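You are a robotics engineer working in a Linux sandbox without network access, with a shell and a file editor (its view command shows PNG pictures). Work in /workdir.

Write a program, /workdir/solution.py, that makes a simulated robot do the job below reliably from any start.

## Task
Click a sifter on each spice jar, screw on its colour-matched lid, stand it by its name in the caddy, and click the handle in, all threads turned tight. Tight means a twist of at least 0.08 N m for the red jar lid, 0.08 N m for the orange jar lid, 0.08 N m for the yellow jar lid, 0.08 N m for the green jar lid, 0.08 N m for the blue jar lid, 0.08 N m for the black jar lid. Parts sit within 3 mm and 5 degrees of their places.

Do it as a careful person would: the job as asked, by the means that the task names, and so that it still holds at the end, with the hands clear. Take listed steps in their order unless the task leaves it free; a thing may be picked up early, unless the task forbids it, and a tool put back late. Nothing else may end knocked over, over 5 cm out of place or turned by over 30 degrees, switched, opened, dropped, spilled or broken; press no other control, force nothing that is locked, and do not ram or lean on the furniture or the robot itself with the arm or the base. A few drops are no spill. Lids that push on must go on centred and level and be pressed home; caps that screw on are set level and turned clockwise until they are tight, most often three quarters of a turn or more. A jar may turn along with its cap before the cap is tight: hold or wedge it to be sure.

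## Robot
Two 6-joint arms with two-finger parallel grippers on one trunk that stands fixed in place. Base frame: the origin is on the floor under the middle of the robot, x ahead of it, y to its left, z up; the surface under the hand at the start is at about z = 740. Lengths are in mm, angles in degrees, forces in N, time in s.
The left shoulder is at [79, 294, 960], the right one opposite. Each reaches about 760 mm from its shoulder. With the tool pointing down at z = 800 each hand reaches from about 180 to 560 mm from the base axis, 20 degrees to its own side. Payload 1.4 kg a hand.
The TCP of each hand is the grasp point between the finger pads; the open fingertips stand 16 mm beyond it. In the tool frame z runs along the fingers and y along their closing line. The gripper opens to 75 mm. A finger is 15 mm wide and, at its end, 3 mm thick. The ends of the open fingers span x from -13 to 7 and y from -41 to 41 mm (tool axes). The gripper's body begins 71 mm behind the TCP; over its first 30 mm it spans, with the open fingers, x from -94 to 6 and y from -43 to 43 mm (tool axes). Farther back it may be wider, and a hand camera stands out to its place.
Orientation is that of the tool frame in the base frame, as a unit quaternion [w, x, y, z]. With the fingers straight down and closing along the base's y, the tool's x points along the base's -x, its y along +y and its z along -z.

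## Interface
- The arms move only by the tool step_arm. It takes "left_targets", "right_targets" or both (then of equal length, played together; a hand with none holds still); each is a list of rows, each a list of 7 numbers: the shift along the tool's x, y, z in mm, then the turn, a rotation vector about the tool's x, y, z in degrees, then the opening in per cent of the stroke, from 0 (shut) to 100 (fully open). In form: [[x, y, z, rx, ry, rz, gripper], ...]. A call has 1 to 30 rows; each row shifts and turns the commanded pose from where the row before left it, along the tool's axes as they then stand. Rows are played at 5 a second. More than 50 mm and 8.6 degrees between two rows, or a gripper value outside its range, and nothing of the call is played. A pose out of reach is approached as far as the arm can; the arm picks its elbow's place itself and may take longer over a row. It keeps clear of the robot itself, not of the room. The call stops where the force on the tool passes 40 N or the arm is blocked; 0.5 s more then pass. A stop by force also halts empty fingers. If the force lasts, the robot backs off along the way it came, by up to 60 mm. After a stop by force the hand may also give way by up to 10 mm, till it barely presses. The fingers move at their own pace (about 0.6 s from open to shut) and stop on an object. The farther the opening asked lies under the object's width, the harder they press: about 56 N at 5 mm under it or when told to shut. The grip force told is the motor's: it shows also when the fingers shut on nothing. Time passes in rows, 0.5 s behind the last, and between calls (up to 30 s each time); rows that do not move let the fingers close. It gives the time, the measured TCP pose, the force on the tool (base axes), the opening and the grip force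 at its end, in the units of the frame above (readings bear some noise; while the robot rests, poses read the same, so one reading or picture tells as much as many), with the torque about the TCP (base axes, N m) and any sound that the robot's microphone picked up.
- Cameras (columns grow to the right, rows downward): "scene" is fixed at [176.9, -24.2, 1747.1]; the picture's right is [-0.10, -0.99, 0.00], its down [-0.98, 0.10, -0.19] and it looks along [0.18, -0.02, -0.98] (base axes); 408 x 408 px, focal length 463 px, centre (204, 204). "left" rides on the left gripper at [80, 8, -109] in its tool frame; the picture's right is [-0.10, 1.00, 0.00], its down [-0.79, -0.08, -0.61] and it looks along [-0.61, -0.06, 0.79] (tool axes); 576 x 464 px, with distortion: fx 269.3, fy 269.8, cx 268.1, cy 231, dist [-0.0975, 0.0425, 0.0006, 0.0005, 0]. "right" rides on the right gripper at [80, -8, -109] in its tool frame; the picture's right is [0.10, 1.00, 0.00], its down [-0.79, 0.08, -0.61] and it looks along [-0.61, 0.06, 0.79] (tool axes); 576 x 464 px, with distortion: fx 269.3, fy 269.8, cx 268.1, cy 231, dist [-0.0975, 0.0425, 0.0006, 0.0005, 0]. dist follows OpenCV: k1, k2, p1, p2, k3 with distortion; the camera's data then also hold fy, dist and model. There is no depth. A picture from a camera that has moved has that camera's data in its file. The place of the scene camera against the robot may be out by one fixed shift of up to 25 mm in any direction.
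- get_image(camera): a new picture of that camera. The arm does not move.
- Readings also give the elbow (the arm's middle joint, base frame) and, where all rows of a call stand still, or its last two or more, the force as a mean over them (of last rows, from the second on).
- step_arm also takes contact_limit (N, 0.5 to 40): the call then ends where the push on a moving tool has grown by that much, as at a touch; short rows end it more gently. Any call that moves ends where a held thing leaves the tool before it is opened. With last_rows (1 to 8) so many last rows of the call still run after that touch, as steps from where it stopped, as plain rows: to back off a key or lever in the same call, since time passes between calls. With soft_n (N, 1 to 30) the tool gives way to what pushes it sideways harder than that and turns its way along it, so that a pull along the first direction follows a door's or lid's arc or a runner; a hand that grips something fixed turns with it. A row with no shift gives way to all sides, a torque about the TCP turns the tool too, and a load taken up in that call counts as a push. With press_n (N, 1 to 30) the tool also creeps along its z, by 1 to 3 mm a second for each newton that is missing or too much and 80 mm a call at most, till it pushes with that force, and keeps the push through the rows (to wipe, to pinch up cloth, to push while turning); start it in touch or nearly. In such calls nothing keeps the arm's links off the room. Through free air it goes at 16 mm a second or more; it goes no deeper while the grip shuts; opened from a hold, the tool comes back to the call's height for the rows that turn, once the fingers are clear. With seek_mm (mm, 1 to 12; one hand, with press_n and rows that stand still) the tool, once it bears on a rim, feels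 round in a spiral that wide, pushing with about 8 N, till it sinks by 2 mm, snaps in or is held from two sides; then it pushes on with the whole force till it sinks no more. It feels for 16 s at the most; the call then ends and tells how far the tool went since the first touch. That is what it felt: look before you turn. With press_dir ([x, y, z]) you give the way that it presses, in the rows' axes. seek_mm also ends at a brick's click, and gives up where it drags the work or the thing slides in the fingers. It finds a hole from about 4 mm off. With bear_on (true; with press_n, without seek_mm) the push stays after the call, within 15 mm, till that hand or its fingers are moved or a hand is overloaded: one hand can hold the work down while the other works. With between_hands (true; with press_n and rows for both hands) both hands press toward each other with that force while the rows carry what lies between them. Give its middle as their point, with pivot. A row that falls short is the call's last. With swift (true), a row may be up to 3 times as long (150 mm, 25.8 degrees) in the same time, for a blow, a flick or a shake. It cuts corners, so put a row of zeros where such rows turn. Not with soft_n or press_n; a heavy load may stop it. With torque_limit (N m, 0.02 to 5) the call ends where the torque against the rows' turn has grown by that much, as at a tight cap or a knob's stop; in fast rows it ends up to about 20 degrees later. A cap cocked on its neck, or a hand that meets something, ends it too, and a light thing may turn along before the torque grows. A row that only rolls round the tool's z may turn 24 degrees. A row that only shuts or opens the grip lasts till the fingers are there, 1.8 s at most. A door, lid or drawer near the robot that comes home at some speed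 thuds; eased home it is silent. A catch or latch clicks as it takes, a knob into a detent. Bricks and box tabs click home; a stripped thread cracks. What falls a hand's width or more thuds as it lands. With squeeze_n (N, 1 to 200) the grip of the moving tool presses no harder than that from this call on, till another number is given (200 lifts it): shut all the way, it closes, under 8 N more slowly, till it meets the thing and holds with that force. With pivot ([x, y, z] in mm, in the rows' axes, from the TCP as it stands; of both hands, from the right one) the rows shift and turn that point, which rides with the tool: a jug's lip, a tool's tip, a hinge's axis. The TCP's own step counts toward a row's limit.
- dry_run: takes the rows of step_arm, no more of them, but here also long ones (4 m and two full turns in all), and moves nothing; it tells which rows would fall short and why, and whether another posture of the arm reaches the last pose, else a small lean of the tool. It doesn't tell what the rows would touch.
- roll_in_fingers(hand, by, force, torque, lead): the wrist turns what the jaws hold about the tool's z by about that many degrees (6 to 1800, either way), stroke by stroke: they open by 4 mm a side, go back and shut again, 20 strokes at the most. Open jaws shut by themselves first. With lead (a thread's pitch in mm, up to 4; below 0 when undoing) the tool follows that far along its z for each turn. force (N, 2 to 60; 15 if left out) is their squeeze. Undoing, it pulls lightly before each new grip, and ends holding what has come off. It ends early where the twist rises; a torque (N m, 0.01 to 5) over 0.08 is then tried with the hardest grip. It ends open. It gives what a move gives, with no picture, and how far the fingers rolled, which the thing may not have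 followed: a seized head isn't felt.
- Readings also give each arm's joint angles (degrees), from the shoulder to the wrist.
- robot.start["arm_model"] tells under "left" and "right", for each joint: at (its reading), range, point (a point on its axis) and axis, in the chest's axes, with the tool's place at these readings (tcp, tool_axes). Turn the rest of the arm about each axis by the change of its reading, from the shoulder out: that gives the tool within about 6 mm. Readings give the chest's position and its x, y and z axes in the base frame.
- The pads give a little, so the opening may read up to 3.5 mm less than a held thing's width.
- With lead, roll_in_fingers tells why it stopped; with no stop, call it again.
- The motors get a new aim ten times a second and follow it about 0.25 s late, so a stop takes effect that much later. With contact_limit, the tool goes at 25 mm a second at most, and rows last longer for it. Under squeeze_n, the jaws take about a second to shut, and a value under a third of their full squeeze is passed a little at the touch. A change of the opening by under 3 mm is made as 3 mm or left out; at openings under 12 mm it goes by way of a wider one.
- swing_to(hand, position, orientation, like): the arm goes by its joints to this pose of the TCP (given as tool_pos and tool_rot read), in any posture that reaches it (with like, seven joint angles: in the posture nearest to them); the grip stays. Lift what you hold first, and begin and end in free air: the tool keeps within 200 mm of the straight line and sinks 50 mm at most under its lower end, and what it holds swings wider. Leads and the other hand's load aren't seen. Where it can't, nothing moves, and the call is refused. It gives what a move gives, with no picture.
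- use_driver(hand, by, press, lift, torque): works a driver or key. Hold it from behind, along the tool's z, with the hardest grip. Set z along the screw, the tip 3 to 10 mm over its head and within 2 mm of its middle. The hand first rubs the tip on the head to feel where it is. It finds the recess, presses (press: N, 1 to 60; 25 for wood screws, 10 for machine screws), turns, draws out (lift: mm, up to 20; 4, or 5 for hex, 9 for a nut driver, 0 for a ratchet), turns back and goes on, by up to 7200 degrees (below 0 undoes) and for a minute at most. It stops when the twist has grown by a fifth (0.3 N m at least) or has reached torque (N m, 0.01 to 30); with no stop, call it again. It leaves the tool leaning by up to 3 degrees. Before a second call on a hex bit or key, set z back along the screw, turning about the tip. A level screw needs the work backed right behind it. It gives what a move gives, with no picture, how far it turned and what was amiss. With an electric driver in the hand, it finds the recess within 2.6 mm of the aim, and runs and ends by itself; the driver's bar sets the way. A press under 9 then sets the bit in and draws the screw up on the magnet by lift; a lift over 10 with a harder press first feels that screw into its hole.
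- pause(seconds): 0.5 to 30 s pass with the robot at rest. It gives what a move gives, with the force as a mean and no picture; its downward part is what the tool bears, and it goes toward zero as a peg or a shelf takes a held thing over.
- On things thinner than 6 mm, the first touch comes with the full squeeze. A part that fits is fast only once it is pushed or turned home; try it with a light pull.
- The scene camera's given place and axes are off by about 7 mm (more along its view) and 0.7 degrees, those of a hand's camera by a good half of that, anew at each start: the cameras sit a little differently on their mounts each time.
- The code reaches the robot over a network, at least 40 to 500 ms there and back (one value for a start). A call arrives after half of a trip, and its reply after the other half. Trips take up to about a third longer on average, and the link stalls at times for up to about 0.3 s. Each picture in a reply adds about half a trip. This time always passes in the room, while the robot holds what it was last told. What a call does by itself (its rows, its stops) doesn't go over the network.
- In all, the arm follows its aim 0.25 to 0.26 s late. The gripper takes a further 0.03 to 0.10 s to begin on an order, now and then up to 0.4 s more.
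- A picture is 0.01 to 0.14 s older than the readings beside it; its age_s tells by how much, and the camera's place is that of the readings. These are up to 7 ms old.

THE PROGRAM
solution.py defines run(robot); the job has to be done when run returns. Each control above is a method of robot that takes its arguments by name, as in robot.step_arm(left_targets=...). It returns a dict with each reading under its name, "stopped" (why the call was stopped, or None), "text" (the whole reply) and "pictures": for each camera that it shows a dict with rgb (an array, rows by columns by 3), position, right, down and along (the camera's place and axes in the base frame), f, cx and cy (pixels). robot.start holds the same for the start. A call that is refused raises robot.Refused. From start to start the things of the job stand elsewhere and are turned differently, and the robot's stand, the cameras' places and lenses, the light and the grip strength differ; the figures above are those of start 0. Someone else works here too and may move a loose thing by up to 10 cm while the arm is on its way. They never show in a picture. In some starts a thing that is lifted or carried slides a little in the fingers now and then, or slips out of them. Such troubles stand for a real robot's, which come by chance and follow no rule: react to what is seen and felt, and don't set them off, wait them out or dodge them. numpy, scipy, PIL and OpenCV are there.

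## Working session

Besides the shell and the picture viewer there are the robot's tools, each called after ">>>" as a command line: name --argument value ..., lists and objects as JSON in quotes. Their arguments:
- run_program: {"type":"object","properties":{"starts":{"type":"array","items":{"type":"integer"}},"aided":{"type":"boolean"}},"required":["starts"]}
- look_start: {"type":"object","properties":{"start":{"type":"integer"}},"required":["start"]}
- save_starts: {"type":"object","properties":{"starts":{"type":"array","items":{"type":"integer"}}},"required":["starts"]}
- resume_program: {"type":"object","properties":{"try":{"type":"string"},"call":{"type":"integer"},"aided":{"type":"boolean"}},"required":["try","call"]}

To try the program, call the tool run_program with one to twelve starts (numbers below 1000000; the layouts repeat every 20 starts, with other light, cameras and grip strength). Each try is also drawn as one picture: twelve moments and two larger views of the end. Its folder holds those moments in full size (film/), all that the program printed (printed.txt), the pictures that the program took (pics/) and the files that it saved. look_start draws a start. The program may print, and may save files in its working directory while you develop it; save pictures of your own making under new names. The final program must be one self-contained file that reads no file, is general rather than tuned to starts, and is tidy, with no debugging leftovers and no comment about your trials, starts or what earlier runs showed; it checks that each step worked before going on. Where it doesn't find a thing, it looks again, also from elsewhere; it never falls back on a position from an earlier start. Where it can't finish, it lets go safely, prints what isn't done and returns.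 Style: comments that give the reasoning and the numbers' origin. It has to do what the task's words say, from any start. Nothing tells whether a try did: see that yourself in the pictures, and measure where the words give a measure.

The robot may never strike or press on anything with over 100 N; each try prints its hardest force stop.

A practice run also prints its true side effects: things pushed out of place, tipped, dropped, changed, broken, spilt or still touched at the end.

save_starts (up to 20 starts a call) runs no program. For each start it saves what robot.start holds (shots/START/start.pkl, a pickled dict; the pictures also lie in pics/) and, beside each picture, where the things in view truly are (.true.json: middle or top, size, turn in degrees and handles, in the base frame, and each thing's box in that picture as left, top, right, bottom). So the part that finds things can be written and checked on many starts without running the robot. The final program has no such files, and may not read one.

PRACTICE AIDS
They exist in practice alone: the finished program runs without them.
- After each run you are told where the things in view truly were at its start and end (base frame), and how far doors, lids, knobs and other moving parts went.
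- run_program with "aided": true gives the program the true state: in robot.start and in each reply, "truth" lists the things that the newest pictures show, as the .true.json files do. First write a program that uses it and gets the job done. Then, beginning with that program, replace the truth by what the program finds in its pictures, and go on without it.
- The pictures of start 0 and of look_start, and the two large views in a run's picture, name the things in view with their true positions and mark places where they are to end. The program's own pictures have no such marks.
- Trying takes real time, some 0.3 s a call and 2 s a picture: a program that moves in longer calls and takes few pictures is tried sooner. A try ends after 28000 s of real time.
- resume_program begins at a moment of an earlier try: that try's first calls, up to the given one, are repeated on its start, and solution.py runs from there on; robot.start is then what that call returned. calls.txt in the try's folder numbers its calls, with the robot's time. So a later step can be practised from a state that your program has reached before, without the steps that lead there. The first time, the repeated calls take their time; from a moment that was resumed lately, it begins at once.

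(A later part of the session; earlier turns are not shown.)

>>> run_program --starts '[3,5,7,8,13,14,15,16]' --aided true

```text
start 3: the program crashed; ended at 20 s after 11 calls; force stops 0; side effects: none; picture: runs/012_start3/film.png
truly, at the start (base frame, mm): spice caddy middle [492.0, -59.0, 755.0], turned -91.0 degrees; paprika jar middle [531.0, -300.0, 780.0], turned -115.0 degrees; cayenne jar middle [364.0, -317.0, 780.0], turned 148.0 degrees; curry jar middle [434.0, -221.0, 780.0], turned -63.0 degrees; thyme jar middle [617.0, -234.0, 780.0], turned 27.0 degrees; garlic jar middle [534.0, -212.0, 780.0], turned -71.0 degrees; pepper jar middle [442.0, -332.0, 780.0], turned -60.0 degrees; sifter middle [210.0, -189.0, 745.0], turned -83.0 degrees; red jar lid middle [381.0, 197.0, 751.0], turned 96.0 degrees; sifter middle [233.0, -101.0, 745.0], turned -90.0 degrees; orange jar lid middle [470.0, 169.0, 751.0], turned -95.0 degrees; sifter middle [192.0, 29.0, 745.0], turned -96.0 degrees; yellow jar lid middle [248.0, 93.0, 751.0], turned -162.0 degrees; sifter middle [349.0, -181.0, 745.0], turned -21.0 degrees; green jar lid middle [366.0, 44.0, 751.0], turned -91.0 degrees; sifter middle [309.0, -96.0, 745.0], turned 61.0 degrees
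truly, at the end (base frame, mm): spice caddy middle [492.0, -59.0, 755.0], turned -91.0 degrees; paprika jar middle [531.0, -300.0, 780.0], turned -115.0 degrees; cayenne jar middle [364.0, -317.0, 780.0], turned 148.0 degrees; curry jar middle [434.0, -221.0, 780.0], turned -63.0 degrees; thyme jar middle [617.0, -234.0, 780.0], turned 27.0 degrees; garlic jar middle [534.0, -212.0, 780.0], turned -71.0 degrees; pepper jar middle [442.0, -332.0, 780.0], turned -60.0 degrees; sifter middle [210.0, -189.0, 745.0], turned -83.0 degrees; red jar lid middle [381.0, 197.0, 751.0], turned 96.0 degrees; sifter middle [233.0, -101.0, 745.0], turned -90.0 degrees; orange jar lid middle [470.0, 169.0, 751.0], turned -95.0 degrees; sifter middle [192.0, 29.0, 745.0], turned -96.0 degrees; yellow jar lid middle [248.0, 93.0, 751.0], turned -162.0 degrees; sifter middle [349.0, -181.0, 745.0], turned -21.0 degrees; green jar lid middle [366.0, 44.0, 751.0], turned -91.0 degrees; sifter middle [309.0, -96.0, 745.0], turned 61.0 degrees
Traceback (most recent call last):
  File "solution.py", line 3, in run
    def run(robot): e.main(dev.Recorder(robot))
                    ~~~~~~^^^^^^^^^^^^^^^^^^^^^
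  File "/workdir/e5.py", line 13, in main
    for p in POSES[h]: go(A[h],pointing(*p)); robot.get_image(camera=h)
                       ~~^^^^^^^^^^^^^^^^^^^
  File "/workdir/e5.py", line 9, in go
    a.glide([a.chain.unpolar(c0+(c1-c0)*u) for u in eased(max(np.linalg.norm(t[:3])/38,np.linalg.norm(t[3:])/6.8))])
    ~~~~~~~^^^^^^^^^^^^^^^^^^^^^^^^^^^^^^^^^^^^^^^^^^^^^^^^^^^^^^^^^^^^^^^^^^^^^^^^^^^^^^^^^^^^^^^^^^^^^^^^^^^^^^^^^
  File "/tmp/sol_2642.py", line 505, in glide
    way, past = self.follow(self.angles_along(poses), rest)
                            ~~~~~~~~~~~~~~~~~^^^^^^^
  File "/tmp/sol_2642.py", line 486, in angles_along
    raise Setback(f"out of the {self.hand} arm's reach")
sol.Setback: out of the right arm's reach

start 5: the program crashed; ended at 19 s after 11 calls; force stops 0; side effects: none; picture: runs/012_start5/film.png
truly, at the start (base frame, mm): spice caddy middle [514.0, -109.0, 755.0], turned -136.0 degrees; paprika jar middle [400.0, -331.0, 780.0], turned -152.0 degrees; cayenne jar middle [236.0, -221.0, 780.0], turned 115.0 degrees; curry jar middle [380.0, -228.0, 780.0], turned 1.0 degrees; thyme jar middle [501.0, -308.0, 780.0], turned -136.0 degrees; garlic jar middle [338.0, -293.0, 780.0], turned 54.0 degrees; pepper jar middle [237.0, -359.0, 780.0], turned -112.0 degrees; sifter middle [308.0, -11.0, 745.0], turned -164.0 degrees; red jar lid middle [645.0, 106.0, 751.0], turned -135.0 degrees; sifter middle [350.0, 36.0, 745.0], turned -135.0 degrees; orange jar lid middle [691.0, 41.0, 751.0], turned -138.0 degrees; sifter middle [392.0, 91.0, 745.0], turned -135.0 degrees; yellow jar lid middle [478.0, 154.0, 751.0], turned 105.0 degrees; sifter middle [328.0, -90.0, 745.0], turned -43.0 degrees; green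 jar lid middle [551.0, 75.0, 751.0], turned 1.0 degrees; sifter middle [397.0, -28.0, 745.0], turned -110.0 degrees
truly, at the end (base frame, mm): spice caddy middle [514.0, -109.0, 755.0], turned -136.0 degrees; paprika jar middle [400.0, -331.0, 780.0], turned -152.0 degrees; cayenne jar middle [236.0, -221.0, 780.0], turned 115.0 degrees; curry jar middle [380.0, -228.0, 780.0], turned 1.0 degrees; thyme jar middle [501.0, -308.0, 780.0], turned -136.0 degrees; garlic jar middle [338.0, -293.0, 780.0], turned 54.0 degrees; pepper jar middle [237.0, -359.0, 780.0], turned -112.0 degrees; sifter middle [308.0, -11.0, 745.0], turned -164.0 degrees; red jar lid middle [645.0, 106.0, 751.0], turned -135.0 degrees; sifter middle [350.0, 36.0, 745.0], turned -135.0 degrees; orange jar lid middle [691.0, 41.0, 751.0], turned -138.0 degrees; sifter middle [392.0, 91.0, 745.0], turned -135.0 degrees; yellow jar lid middle [478.0, 154.0, 751.0], turned 105.0 degrees; sifter middle [328.0, -90.0, 745.0], turned -43.0 degrees; green jar lid middle [551.0, 75.0, 751.0], turned 1.0 degrees; sifter middle [397.0, -28.0, 745.0], turned -110.0 degrees
Traceback (most recent call last):
  File "solution.py", line 3, in run
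    def run(robot): e.main(dev.Recorder(robot))
                    ~~~~~~^^^^^^^^^^^^^^^^^^^^^
  File "/workdir/e5.py", line 13, in main
    for p in POSES[h]: go(A[h],pointing(*p)); robot.get_image(camera=h)
                       ~~^^^^^^^^^^^^^^^^^^^
  File "/workdir/e5.py", line 9, in go
    a.glide([a.chain.unpolar(c0+(c1-c0)*u) for u in eased(max(np.linalg.norm(t[:3])/38,np.linalg.norm(t[3:])/6.8))])
    ~~~~~~~^^^^^^^^^^^^^^^^^^^^^^^^^^^^^^^^^^^^^^^^^^^^^^^^^^^^^^^^^^^^^^^^^^^^^^^^^^^^^^^^^^^^^^^^^^^^^^^^^^^^^^^^^
  File "/tmp/sol_2621.py", line 505, in glide
    way, past = self.follow(self.angles_along(poses), rest)
                            ~~~~~~~~~~~~~~~~~^^^^^^^
  File "/tmp/sol_2621.py", line 486, in angles_along
    raise Setback(f"out of the {self.hand} arm's reach")
sol.Setback: out of the right arm's reach

start 7: the program crashed; ended at 20 s after 11 calls; force stops 0; side effects: none; picture: runs/012_start7/film.png
truly, at the start (base frame, mm): spice caddy middle [504.0, -73.0, 755.0], turned 164.0 degrees; paprika jar middle [600.0, -303.0, 780.0], turned -111.0 degrees; cayenne jar middle [410.0, -462.0, 780.0], turned 66.0 degrees; curry jar middle [346.0, -175.0, 780.0], turned -90.0 degrees; thyme jar middle [521.0, -266.0, 780.0], turned -149.0 degrees; garlic jar middle [400.0, -264.0, 780.0], turned -78.0 degrees; pepper jar middle [616.0, -385.0, 780.0], turned -139.0 degrees; sifter middle [316.0, -259.0, 745.0], turned 13.0 degrees; red jar lid middle [359.0, 173.0, 751.0], turned -104.0 degrees; sifter middle [223.0, -191.0, 745.0], turned -95.0 degrees; orange jar lid middle [438.0, 202.0, 751.0], turned -75.0 degrees; sifter middle [195.0, 6.0, 745.0], turned -83.0 degrees; yellow jar lid middle [221.0, 83.0,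 751.0], turned -116.0 degrees; sifter middle [237.0, -117.0, 745.0], turned -62.0 degrees; green jar lid middle [370.0, 92.0, 751.0], turned 179.0 degrees; sifter middle [329.0, -111.0, 745.0], turned 134.0 degrees
truly, at the end (base frame, mm): spice caddy middle [504.0, -73.0, 755.0], turned 164.0 degrees; paprika jar middle [600.0, -303.0, 780.0], turned -111.0 degrees; cayenne jar middle [410.0, -462.0, 780.0], turned 66.0 degrees; curry jar middle [346.0, -175.0, 780.0], turned -90.0 degrees; thyme jar middle [521.0, -266.0, 780.0], turned -149.0 degrees; garlic jar middle [400.0, -264.0, 780.0], turned -78.0 degrees; pepper jar middle [616.0, -385.0, 780.0], turned -139.0 degrees; sifter middle [316.0, -259.0, 745.0], turned 13.0 degrees; red jar lid middle [359.0, 173.0, 751.0], turned -104.0 degrees; sifter middle [223.0, -191.0, 745.0], turned -95.0 degrees; orange jar lid middle [438.0, 202.0, 751.0], turned -75.0 degrees; sifter middle [195.0, 6.0, 745.0], turned -83.0 degrees; yellow jar lid middle [221.0, 83.0, 751.0], turned -116.0 degrees; sifter middle [237.0, -117.0, 745.0], turned -62.0 degrees; green jar lid middle [370.0, 92.0, 751.0], turned 179.0 degrees; sifter middle [329.0, -111.0, 745.0], turned 134.0 degrees
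Traceback (most recent call last):
  File "solution.py", line 3, in run
    def run(robot): e.main(dev.Recorder(robot))
                    ~~~~~~^^^^^^^^^^^^^^^^^^^^^
  File "/workdir/e5.py", line 13, in main
    for p in POSES[h]: go(A[h],pointing(*p)); robot.get_image(camera=h)
                       ~~^^^^^^^^^^^^^^^^^^^
  File "/workdir/e5.py", line 9, in go
    a.glide([a.chain.unpolar(c0+(c1-c0)*u) for u in eased(max(np.linalg.norm(t[:3])/38,np.linalg.norm(t[3:])/6.8))])
    ~~~~~~~^^^^^^^^^^^^^^^^^^^^^^^^^^^^^^^^^^^^^^^^^^^^^^^^^^^^^^^^^^^^^^^^^^^^^^^^^^^^^^^^^^^^^^^^^^^^^^^^^^^^^^^^^
  File "/tmp/sol_2554.py", line 505, in glide
    way, past = self.follow(self.angles_along(poses), rest)
                            ~~~~~~~~~~~~~~~~~^^^^^^^
  File "/tmp/sol_2554.py", line 486, in angles_along
    raise Setback(f"out of the {self.hand} arm's reach")
sol.Setback: out of the right arm's reach

start 8: the program crashed; ended at 24 s after 11 calls; force stops 0; side effects: none; picture: runs/012_start8/film.png
truly, at the start (base frame, mm): spice caddy middle [531.0, -105.0, 755.0], turned -25.0 degrees; paprika jar middle [581.0, -350.0, 780.0], turned -115.0 degrees; cayenne jar middle [429.0, -380.0, 780.0], turned -22.0 degrees; curry jar middle [462.0, -271.0, 780.0], turned -36.0 degrees; thyme jar middle [646.0, -268.0, 780.0], turned -126.0 degrees; garlic jar middle [501.0, -370.0, 780.0], turned -101.0 degrees; pepper jar middle [452.0, -460.0, 780.0], turned -40.0 degrees; sifter middle [313.0, -258.0, 745.0], turned -95.0 degrees; red jar lid middle [438.0, 122.0, 751.0], turned -87.0 degrees; sifter middle [282.0, -150.0, 745.0], turned -85.0 degrees; orange jar lid middle [521.0, 117.0, 751.0], turned -93.0 degrees; sifter middle [254.0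, -39.0, 745.0], turned -51.0 degrees; yellow jar lid middle [286.0, 33.0, 751.0], turned -87.0 degrees; sifter middle [367.0, -181.0, 745.0], turned -103.0 degrees; green jar lid middle [428.0, 55.0, 751.0], turned -81.0 degrees; sifter middle [345.0, -116.0, 745.0], turned 60.0 degrees
truly, at the end (base frame, mm): spice caddy middle [531.0, -105.0, 755.0], turned -25.0 degrees; paprika jar middle [581.0, -350.0, 780.0], turned -115.0 degrees; cayenne jar middle [429.0, -380.0, 780.0], turned -22.0 degrees; curry jar middle [462.0, -271.0, 780.0], turned -36.0 degrees; thyme jar middle [646.0, -268.0, 780.0], turned -126.0 degrees; garlic jar middle [501.0, -370.0, 780.0], turned -101.0 degrees; pepper jar middle [452.0, -460.0, 780.0], turned -40.0 degrees; sifter middle [313.0, -258.0, 745.0], turned -95.0 degrees; red jar lid middle [438.0, 122.0, 751.0], turned -87.0 degrees; sifter middle [282.0, -150.0, 745.0], turned -85.0 degrees; orange jar lid middle [521.0, 117.0, 751.0], turned -93.0 degrees; sifter middle [254.0, -39.0, 745.0], turned -51.0 degrees; yellow jar lid middle [286.0, 33.0, 751.0], turned -87.0 degrees; sifter middle [367.0, -181.0, 745.0], turned -103.0 degrees; green jar lid middle [428.0, 55.0, 751.0], turned -81.0 degrees; sifter middle [345.0, -116.0, 745.0], turned 60.0 degrees
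Traceback (most recent call last):
  File "solution.py", line 3, in run
    def run(robot): e.main(dev.Recorder(robot))
                    ~~~~~~^^^^^^^^^^^^^^^^^^^^^
  File "/workdir/e5.py", line 13, in main
    for p in POSES[h]: go(A[h],pointing(*p)); robot.get_image(camera=h)
                       ~~^^^^^^^^^^^^^^^^^^^
  File "/workdir/e5.py", line 9, in go
    a.glide([a.chain.unpolar(c0+(c1-c0)*u) for u in eased(max(np.linalg.norm(t[:3])/38,np.linalg.norm(t[3:])/6.8))])
    ~~~~~~~^^^^^^^^^^^^^^^^^^^^^^^^^^^^^^^^^^^^^^^^^^^^^^^^^^^^^^^^^^^^^^^^^^^^^^^^^^^^^^^^^^^^^^^^^^^^^^^^^^^^^^^^^
  File "/tmp/sol_2625.py", line 505, in glide
    way, past = self.follow(self.angles_along(poses), rest)
                            ~~~~~~~~~~~~~~~~~^^^^^^^
  File "/tmp/sol_2625.py", line 486, in angles_along
    raise Setback(f"out of the {self.hand} arm's reach")
sol.Setback: out of the right arm's reach

start 13: the program crashed; ended at 20 s after 11 calls; force stops 0; side effects: none; picture: runs/012_start13/film.png
truly, at the start (base frame, mm): spice caddy middle [570.0, 3.0, 755.0], turned -97.0 degrees; paprika jar middle [675.0, -233.0, 780.0], turned -104.0 degrees; cayenne jar middle [410.0, -289.0, 780.0], turned 143.0 degrees; curry jar middle [492.0, -160.0, 780.0], turned -26.0 degrees; thyme jar middle [681.0, -157.0, 780.0], turned 128.0 degrees; garlic jar middle [507.0, -285.0, 780.0], turned -118.0 degrees; pepper jar middle [579.0, -270.0, 780.0], turned 82.0 degrees; sifter middle [320.0, -104.0, 745.0], turned -101.0 degrees; red jar lid middle [444.0, 245.0, 751.0], turned -51.0 degrees; sifter middle [325.0, -37.0, 745.0], turned -105.0 degrees; orange jar lid middle [545.0, 220.0, 751.0], turned -88.0 degrees; sifter middle [324.0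, 39.0, 745.0], turned -66.0 degrees; yellow jar lid middle [348.0, 138.0, 751.0], turned -139.0 degrees; sifter middle [395.0, -107.0, 745.0], turned 20.0 degrees; green jar lid middle [462.0, 165.0, 751.0], turned -101.0 degrees; sifter middle [416.0, -20.0, 745.0], turned -66.0 degrees
truly, at the end (base frame, mm): spice caddy middle [570.0, 3.0, 755.0], turned -97.0 degrees; paprika jar middle [675.0, -233.0, 780.0], turned -104.0 degrees; cayenne jar middle [410.0, -289.0, 780.0], turned 143.0 degrees; curry jar middle [492.0, -160.0, 780.0], turned -26.0 degrees; thyme jar middle [681.0, -157.0, 780.0], turned 128.0 degrees; garlic jar middle [507.0, -285.0, 780.0], turned -118.0 degrees; pepper jar middle [579.0, -270.0, 780.0], turned 82.0 degrees; sifter middle [320.0, -104.0, 745.0], turned -101.0 degrees; red jar lid middle [444.0, 245.0, 751.0], turned -51.0 degrees; sifter middle [325.0, -37.0, 745.0], turned -105.0 degrees; orange jar lid middle [545.0, 220.0, 751.0], turned -88.0 degrees; sifter middle [324.0, 39.0, 745.0], turned -66.0 degrees; yellow jar lid middle [348.0, 138.0, 751.0], turned -139.0 degrees; sifter middle [395.0, -107.0, 745.0], turned 20.0 degrees; green jar lid middle [462.0, 165.0, 751.0], turned -101.0 degrees; sifter middle [416.0, -20.0, 745.0], turned -66.0 degrees
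Traceback (most recent call last):
  File "solution.py", line 3, in run
    def run(robot): e.main(dev.Recorder(robot))
                    ~~~~~~^^^^^^^^^^^^^^^^^^^^^
  File "/workdir/e5.py", line 13, in main
    for p in POSES[h]: go(A[h],pointing(*p)); robot.get_image(camera=h)
                       ~~^^^^^^^^^^^^^^^^^^^
  File "/workdir/e5.py", line 9, in go
    a.glide([a.chain.unpolar(c0+(c1-c0)*u) for u in eased(max(np.linalg.norm(t[:3])/38,np.linalg.norm(t[3:])/6.8))])
    ~~~~~~~^^^^^^^^^^^^^^^^^^^^^^^^^^^^^^^^^^^^^^^^^^^^^^^^^^^^^^^^^^^^^^^^^^^^^^^^^^^^^^^^^^^^^^^^^^^^^^^^^^^^^^^^^
  File "/tmp/sol_2560.py", line 505, in glide
    way, past = self.follow(self.angles_along(poses), rest)
                            ~~~~~~~~~~~~~~~~~^^^^^^^
  File "/tmp/sol_2560.py", line 486, in angles_along
    raise Setback(f"out of the {self.hand} arm's reach")
sol.Setback: out of the right arm's reach

start 14: the program crashed; ended at 19 s after 11 calls; force stops 0; side effects: none; picture: runs/012_start14/film.png
truly, at the start (base frame, mm): spice caddy middle [568.0, 38.0, 755.0], turned -5.0 degrees; paprika jar middle [659.0, -173.0, 780.0], turned -100.0 degrees; cayenne jar middle [373.0, -254.0, 780.0], turned 124.0 degrees; curry jar middle [472.0, -126.0, 780.0], turned 32.0 degrees; thyme jar middle [576.0, -129.0, 780.0], turned 93.0 degrees; garlic jar middle [502.0, -211.0, 780.0], turned -146.0 degrees; pepper jar middle [586.0, -291.0, 780.0], turned 90.0 degrees; sifter middle [311.0, -167.0, 745.0], turned -107.0 degrees; red jar lid middle [423.0, 284.0, 751.0], turned -89.0 degrees; sifter middle [280.0, -53.0, 745.0], turned -61.0 degrees; orange jar lid middle [558.0, 252.0, 751.0], turned -79.0 degrees; sifter middle [257.0, 159.0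, 745.0], turned -92.0 degrees; yellow jar lid middle [344.0, 192.0, 751.0], turned -61.0 degrees; sifter middle [392.0, -130.0, 745.0], turned -33.0 degrees; green jar lid middle [432.0, 195.0, 751.0], turned -94.0 degrees; sifter middle [350.0, 4.0, 745.0], turned -71.0 degrees
truly, at the end (base frame, mm): spice caddy middle [568.0, 38.0, 755.0], turned -5.0 degrees; paprika jar middle [659.0, -173.0, 780.0], turned -100.0 degrees; cayenne jar middle [373.0, -254.0, 780.0], turned 124.0 degrees; curry jar middle [472.0, -126.0, 780.0], turned 32.0 degrees; thyme jar middle [576.0, -129.0, 780.0], turned 93.0 degrees; garlic jar middle [502.0, -211.0, 780.0], turned -146.0 degrees; pepper jar middle [586.0, -291.0, 780.0], turned 90.0 degrees; sifter middle [311.0, -167.0, 745.0], turned -107.0 degrees; red jar lid middle [423.0, 284.0, 751.0], turned -89.0 degrees; sifter middle [280.0, -53.0, 745.0], turned -61.0 degrees; orange jar lid middle [558.0, 252.0, 751.0], turned -79.0 degrees; sifter middle [257.0, 159.0, 745.0], turned -92.0 degrees; yellow jar lid middle [344.0, 192.0, 751.0], turned -61.0 degrees; sifter middle [392.0, -130.0, 745.0], turned -33.0 degrees; green jar lid middle [432.0, 195.0, 751.0], turned -94.0 degrees; sifter middle [350.0, 4.0, 745.0], turned -71.0 degrees
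Traceback (most recent call last):
  File "solution.py", line 3, in run
    def run(robot): e.main(dev.Recorder(robot))
                    ~~~~~~^^^^^^^^^^^^^^^^^^^^^
  File "/workdir/e5.py", line 13, in main
    for p in POSES[h]: go(A[h],pointing(*p)); robot.get_image(camera=h)
                       ~~^^^^^^^^^^^^^^^^^^^
  File "/workdir/e5.py", line 9, in go
    a.glide([a.chain.unpolar(c0+(c1-c0)*u) for u in eased(max(np.linalg.norm(t[:3])/38,np.linalg.norm(t[3:])/6.8))])
    ~~~~~~~^^^^^^^^^^^^^^^^^^^^^^^^^^^^^^^^^^^^^^^^^^^^^^^^^^^^^^^^^^^^^^^^^^^^^^^^^^^^^^^^^^^^^^^^^^^^^^^^^^^^^^^^^
  File "/tmp/sol_2574.py", line 505, in glide
    way, past = self.follow(self.angles_along(poses), rest)
                            ~~~~~~~~~~~~~~~~~^^^^^^^
  File "/tmp/sol_2574.py", line 486, in angles_along
    raise Setback(f"out of the {self.hand} arm's reach")
sol.Setback: out of the right arm's reach

start 15: the program crashed; ended at 19 s after 11 calls; force stops 0; side effects: none; picture: runs/012_start15/film.png
truly, at the start (base frame, mm): spice caddy middle [534.0, 32.0, 755.0], turned -2.0 degrees; paprika jar middle [536.0, -227.0, 780.0], turned -107.0 degrees; cayenne jar middle [373.0, -310.0, 780.0], turned 49.0 degrees; curry jar middle [382.0, -130.0, 780.0], turned -35.0 degrees; thyme jar middle [687.0, -123.0, 780.0], turned 116.0 degrees; garlic jar middle [461.0, -250.0, 780.0], turned 115.0 degrees; pepper jar middle [609.0, -184.0, 780.0], turned 0.0 degrees; sifter middle [305.0, -147.0, 745.0], turned -95.0 degrees; red jar lid middle [430.0, 277.0, 751.0], turned -86.0 degrees; sifter middle [257.0, -84.0, 745.0], turned -98.0 degrees; orange jar lid middle [513.0, 279.0, 751.0], turned -1.0 degrees; sifter middle [262.0, -3.0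, 745.0], turned -101.0 degrees; yellow jar lid middle [299.0, 173.0, 751.0], turned -79.0 degrees; sifter middle [345.0, -48.0, 745.0], turned 76.0 degrees; green jar lid middle [434.0, 189.0, 751.0], turned -85.0 degrees; sifter middle [344.0, 28.0, 745.0], turned -78.0 degrees
truly, at the end (base frame, mm): spice caddy middle [534.0, 32.0, 755.0], turned -2.0 degrees; paprika jar middle [536.0, -227.0, 780.0], turned -107.0 degrees; cayenne jar middle [373.0, -310.0, 780.0], turned 49.0 degrees; curry jar middle [382.0, -130.0, 780.0], turned -35.0 degrees; thyme jar middle [687.0, -123.0, 780.0], turned 116.0 degrees; garlic jar middle [461.0, -250.0, 780.0], turned 115.0 degrees; pepper jar middle [609.0, -184.0, 780.0], turned 0.0 degrees; sifter middle [305.0, -147.0, 745.0], turned -95.0 degrees; red jar lid middle [430.0, 277.0, 751.0], turned -86.0 degrees; sifter middle [257.0, -84.0, 745.0], turned -98.0 degrees; orange jar lid middle [513.0, 279.0, 751.0], turned -1.0 degrees; sifter middle [262.0, -3.0, 745.0], turned -101.0 degrees; yellow jar lid middle [299.0, 173.0, 751.0], turned -79.0 degrees; sifter middle [345.0, -48.0, 745.0], turned 76.0 degrees; green jar lid middle [434.0, 189.0, 751.0], turned -85.0 degrees; sifter middle [344.0, 28.0, 745.0], turned -78.0 degrees
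Traceback (most recent call last):
  File "solution.py", line 3, in run
    def run(robot): e.main(dev.Recorder(robot))
                    ~~~~~~^^^^^^^^^^^^^^^^^^^^^
  File "/workdir/e5.py", line 13, in main
    for p in POSES[h]: go(A[h],pointing(*p)); robot.get_image(camera=h)
                       ~~^^^^^^^^^^^^^^^^^^^
  File "/workdir/e5.py", line 9, in go
    a.glide([a.chain.unpolar(c0+(c1-c0)*u) for u in eased(max(np.linalg.norm(t[:3])/38,np.linalg.norm(t[3:])/6.8))])
    ~~~~~~~^^^^^^^^^^^^^^^^^^^^^^^^^^^^^^^^^^^^^^^^^^^^^^^^^^^^^^^^^^^^^^^^^^^^^^^^^^^^^^^^^^^^^^^^^^^^^^^^^^^^^^^^^
  File "/tmp/sol_2609.py", line 505, in glide
    way, past = self.follow(self.angles_along(poses), rest)
                            ~~~~~~~~~~~~~~~~~^^^^^^^
  File "/tmp/sol_2609.py", line 486, in angles_along
    raise Setback(f"out of the {self.hand} arm's reach")
sol.Setback: out of the right arm's reach

start 16: the program crashed; ended at 24 s after 11 calls; force stops 0; side effects: none; picture: runs/012_start16/film.png
truly, at the start (base frame, mm): spice caddy middle [441.0, 75.0, 755.0], turned -91.0 degrees; paprika jar middle [572.0, -149.0, 780.0], turned -98.0 degrees; cayenne jar middle [329.0, -115.0, 780.0], turned 78.0 degrees; curry jar middle [462.0, -81.0, 780.0], turned -66.0 degrees; thyme jar middle [577.0, -33.0, 780.0], turned 172.0 degrees; garlic jar middle [462.0, -152.0, 780.0], turned -92.0 degrees; pepper jar middle [573.0, -236.0, 780.0], turned -171.0 degrees; sifter middle [221.0, -71.0, 745.0], turned -115.0 degrees; red jar lid middle [388.0, 347.0, 751.0], turned -70.0 degrees; sifter middle [221.0, 77.0, 745.0], turned -62.0 degrees; orange jar lid middle [467.0, 331.0, 751.0], turned -82.0 degrees; sifter middle [229.0, 164.0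, 745.0], turned -82.0 degrees; yellow jar lid middle [251.0, 238.0, 751.0], turned 56.0 degrees; sifter middle [307.0, 13.0, 745.0], turned 5.0 degrees; green jar lid middle [343.0, 240.0, 751.0], turned -104.0 degrees; sifter middle [319.0, 71.0, 745.0], turned 77.0 degrees
truly, at the end (base frame, mm): spice caddy middle [441.0, 75.0, 755.0], turned -91.0 degrees; paprika jar middle [572.0, -149.0, 780.0], turned -98.0 degrees; cayenne jar middle [329.0, -115.0, 780.0], turned 78.0 degrees; curry jar middle [462.0, -81.0, 780.0], turned -66.0 degrees; thyme jar middle [577.0, -33.0, 780.0], turned 172.0 degrees; garlic jar middle [462.0, -152.0, 780.0], turned -92.0 degrees; pepper jar middle [573.0, -236.0, 780.0], turned -171.0 degrees; sifter middle [221.0, -71.0, 745.0], turned -115.0 degrees; red jar lid middle [388.0, 347.0, 751.0], turned -70.0 degrees; sifter middle [221.0, 77.0, 745.0], turned -62.0 degrees; orange jar lid middle [467.0, 331.0, 751.0], turned -82.0 degrees; sifter middle [229.0, 164.0, 745.0], turned -82.0 degrees; yellow jar lid middle [251.0, 238.0, 751.0], turned 56.0 degrees; sifter middle [307.0, 13.0, 745.0], turned 5.0 degrees; green jar lid middle [343.0, 240.0, 751.0], turned -104.0 degrees; sifter middle [319.0, 71.0, 745.0], turned 77.0 degrees
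Traceback (most recent call last):
  File "solution.py", line 3, in run
    def run(robot): e.main(dev.Recorder(robot))
                    ~~~~~~^^^^^^^^^^^^^^^^^^^^^
  File "/workdir/e5.py", line 13, in main
    for p in POSES[h]: go(A[h],pointing(*p)); robot.get_image(camera=h)
                       ~~^^^^^^^^^^^^^^^^^^^
  File "/workdir/e5.py", line 9, in go
    a.glide([a.chain.unpolar(c0+(c1-c0)*u) for u in eased(max(np.linalg.norm(t[:3])/38,np.linalg.norm(t[3:])/6.8))])
    ~~~~~~~^^^^^^^^^^^^^^^^^^^^^^^^^^^^^^^^^^^^^^^^^^^^^^^^^^^^^^^^^^^^^^^^^^^^^^^^^^^^^^^^^^^^^^^^^^^^^^^^^^^^^^^^^
  File "/tmp/sol_2570.py", line 505, in glide
    way, past = self.follow(self.angles_along(poses), rest)
                            ~~~~~~~~~~~~~~~~~^^^^^^^
  File "/tmp/sol_2570.py", line 486, in angles_along
    raise Setback(f"out of the {self.hand} arm's reach")
sol.Setback: out of the right arm's reach
```

```bash
cd /workdir && ls -la . src runs && wc -l src/*.py *.py
```

```text
.:
total 176
drwxr-xr-x  9 agent agent 4096 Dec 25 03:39 .
drwxr-xr-x 22 root  root  4096 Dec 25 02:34 ..
drwxr-xr-x  2 agent agent 4096 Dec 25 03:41 __pycache__
-rw-r--r--  1 agent agent  633 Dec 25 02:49 an1.py
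-rw-r--r--  1 agent agent 1101 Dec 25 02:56 an10.py
-rw-r--r--  1 agent agent  998 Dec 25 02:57 an11.py
-rw-r--r--  1 agent agent  859 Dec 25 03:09 an12.py
-rw-r--r--  1 agent agent  623 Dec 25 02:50 an2.py
-rw-r--r--  1 agent agent 1555 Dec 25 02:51 an3.py
-rw-r--r--  1 agent agent  694 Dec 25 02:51 an4.py
-rw-r--r--  1 agent agent 2670 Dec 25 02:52 an5.py
-rw-r--r--  1 agent agent 1734 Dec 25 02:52 an6.py
-rw-r--r--  1 agent agent 1005 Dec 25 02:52 an7.py
-rw-r--r--  1 agent agent 2297 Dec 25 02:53 an8.py
-rw-r--r--  1 agent agent 1305 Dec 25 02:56 an9.py
-rw-r--r--  1 agent agent  862 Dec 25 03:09 cl.py
-rw-r--r--  1 agent agent 3421 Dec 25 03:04 dev.py
-rw-r--r--  1 agent agent 3953 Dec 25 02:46 devlib.py
-rw-r--r--  1 agent agent 1150 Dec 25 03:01 e1.py
-rw-r--r--  1 agent agent  876 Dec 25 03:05 e2.py
-rw-r--r--  1 agent agent 2198 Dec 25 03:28 e3.py
-rw-r--r--  1 agent agent 1149 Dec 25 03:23 e4.py
-rw-r--r--  1 agent agent  954 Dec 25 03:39 e5.py
-rw-r--r--  1 agent agent 3921 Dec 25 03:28 exp.py
-rw-r--r--  1 agent agent 2372 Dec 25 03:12 fing.pkl
-rw-r--r--  1 agent agent 1190 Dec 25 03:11 fing.py
-rw-r--r--  1 agent agent 3408 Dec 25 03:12 fing2.py
-rw-r--r--  1 agent agent  750 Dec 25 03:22 jl.py
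-rw-r--r--  1 agent agent  823 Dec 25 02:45 kin0.py
-rwxr-xr-x  1 agent agent  141 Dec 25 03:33 lg.sh
-rw-r--r--  1 agent agent 1228 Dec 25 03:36 parts.py
drwxr-xr-x  2 agent agent 4096 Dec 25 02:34 pics
-rw-r--r--  1 agent agent  466 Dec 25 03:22 rp.py
drwxr-xr-x 24 agent agent 4096 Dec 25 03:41 runs
drwxr-xr-x 22 agent agent 4096 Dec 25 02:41 shots
-rw-r--r--  1 agent agent  106 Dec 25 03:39 solution.py
drwxr-xr-x  2 agent agent 4096 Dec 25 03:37 src
drwxr-xr-x  3 agent agent 4096 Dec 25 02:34 start0
-rw-r--r--  1 agent agent  958 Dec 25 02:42 tab.py
drwxr-xr-x  2 agent agent 4096 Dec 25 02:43 v
-rw-r--r--  1 agent agent 5448 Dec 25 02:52 vis0.py

runs:
total 96
drwxr-xr-x 24 agent agent 4096 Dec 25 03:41 .
drwxr-xr-x  9 agent agent 4096 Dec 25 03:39 ..
drwxr-xr-x  3 agent agent 4096 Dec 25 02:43 002_start1
drwxr-xr-x  4 agent agent 4096 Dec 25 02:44 003_start0
drwxr-xr-x  4 agent agent 4096 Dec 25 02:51 004_start0
drwxr-xr-x  4 agent agent 4096 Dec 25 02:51 004_start11
drwxr-xr-x  4 agent agent 4096 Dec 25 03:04 005_start0
drwxr-xr-x  4 agent agent 4096 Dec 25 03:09 006_start0
drwxr-xr-x  4 agent agent 4096 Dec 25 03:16 007_start0
drwxr-xr-x  3 agent agent 4096 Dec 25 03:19 008_start0
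drwxr-xr-x  4 agent agent 4096 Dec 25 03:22 009_start0
drwxr-xr-x  4 agent agent 4096 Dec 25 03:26 010_start0
drwxr-xr-x  4 agent agent 4096 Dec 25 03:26 010_start1
drwxr-xr-x  4 agent agent 4096 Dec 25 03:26 010_start2
drwxr-xr-x  4 agent agent 4096 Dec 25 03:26 010_start3
drwxr-xr-x  4 agent agent 4096 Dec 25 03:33 011_start0
drwxr-xr-x  4 agent agent 4096 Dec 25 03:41 012_start13
drwxr-xr-x  4 agent agent 4096 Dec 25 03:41 012_start14
drwxr-xr-x  4 agent agent 4096 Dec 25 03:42 012_start15
drwxr-xr-x  4 agent agent 4096 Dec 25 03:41 012_start16
drwxr-xr-x  4 agent agent 4096 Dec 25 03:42 012_start3
drwxr-xr-x  4 agent agent 4096 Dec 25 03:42 012_start5
drwxr-xr-x  4 agent agent 4096 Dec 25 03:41 012_start7
drwxr-xr-x  4 agent agent 4096 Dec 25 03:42 012_start8

src:
total 52
drwxr-xr-x 2 agent agent  4096 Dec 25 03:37 .
drwxr-xr-x 9 agent agent  4096 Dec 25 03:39 ..
-rw-r--r-- 1 agent agent  8146 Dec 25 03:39 a_geom.py
-rw-r--r-- 1 agent agent  5751 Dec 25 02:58 b_belief.py
-rw-r--r-- 1 agent agent 10783 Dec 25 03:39 c_arm.py
-rw-r--r-- 1 agent agent 16156 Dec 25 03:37 d_measure.py
  202 src/a_geom.py
  142 src/b_belief.py
  220 src/c_arm.py
  317 src/d_measure.py
   14 an1.py
   24 an10.py
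   18 an11.py
   18 an12.py
    9 an2.py
   30 an3.py
   12 an4.py
   39 an5.py
   33 an6.py
   14 an7.py
   43 an8.py
   21 an9.py
   11 cl.py
   58 dev.py
   78 devlib.py
   20 e1.py
   15 e2.py
   38 e3.py
   16 e4.py
   14 e5.py
   54 exp.py
   20 fing.py
   52 fing2.py
   18 jl.py
   19 kin0.py
   29 parts.py
    9 rp.py
    3 solution.py
   16 tab.py
   99 vis0.py
 1725 total
```

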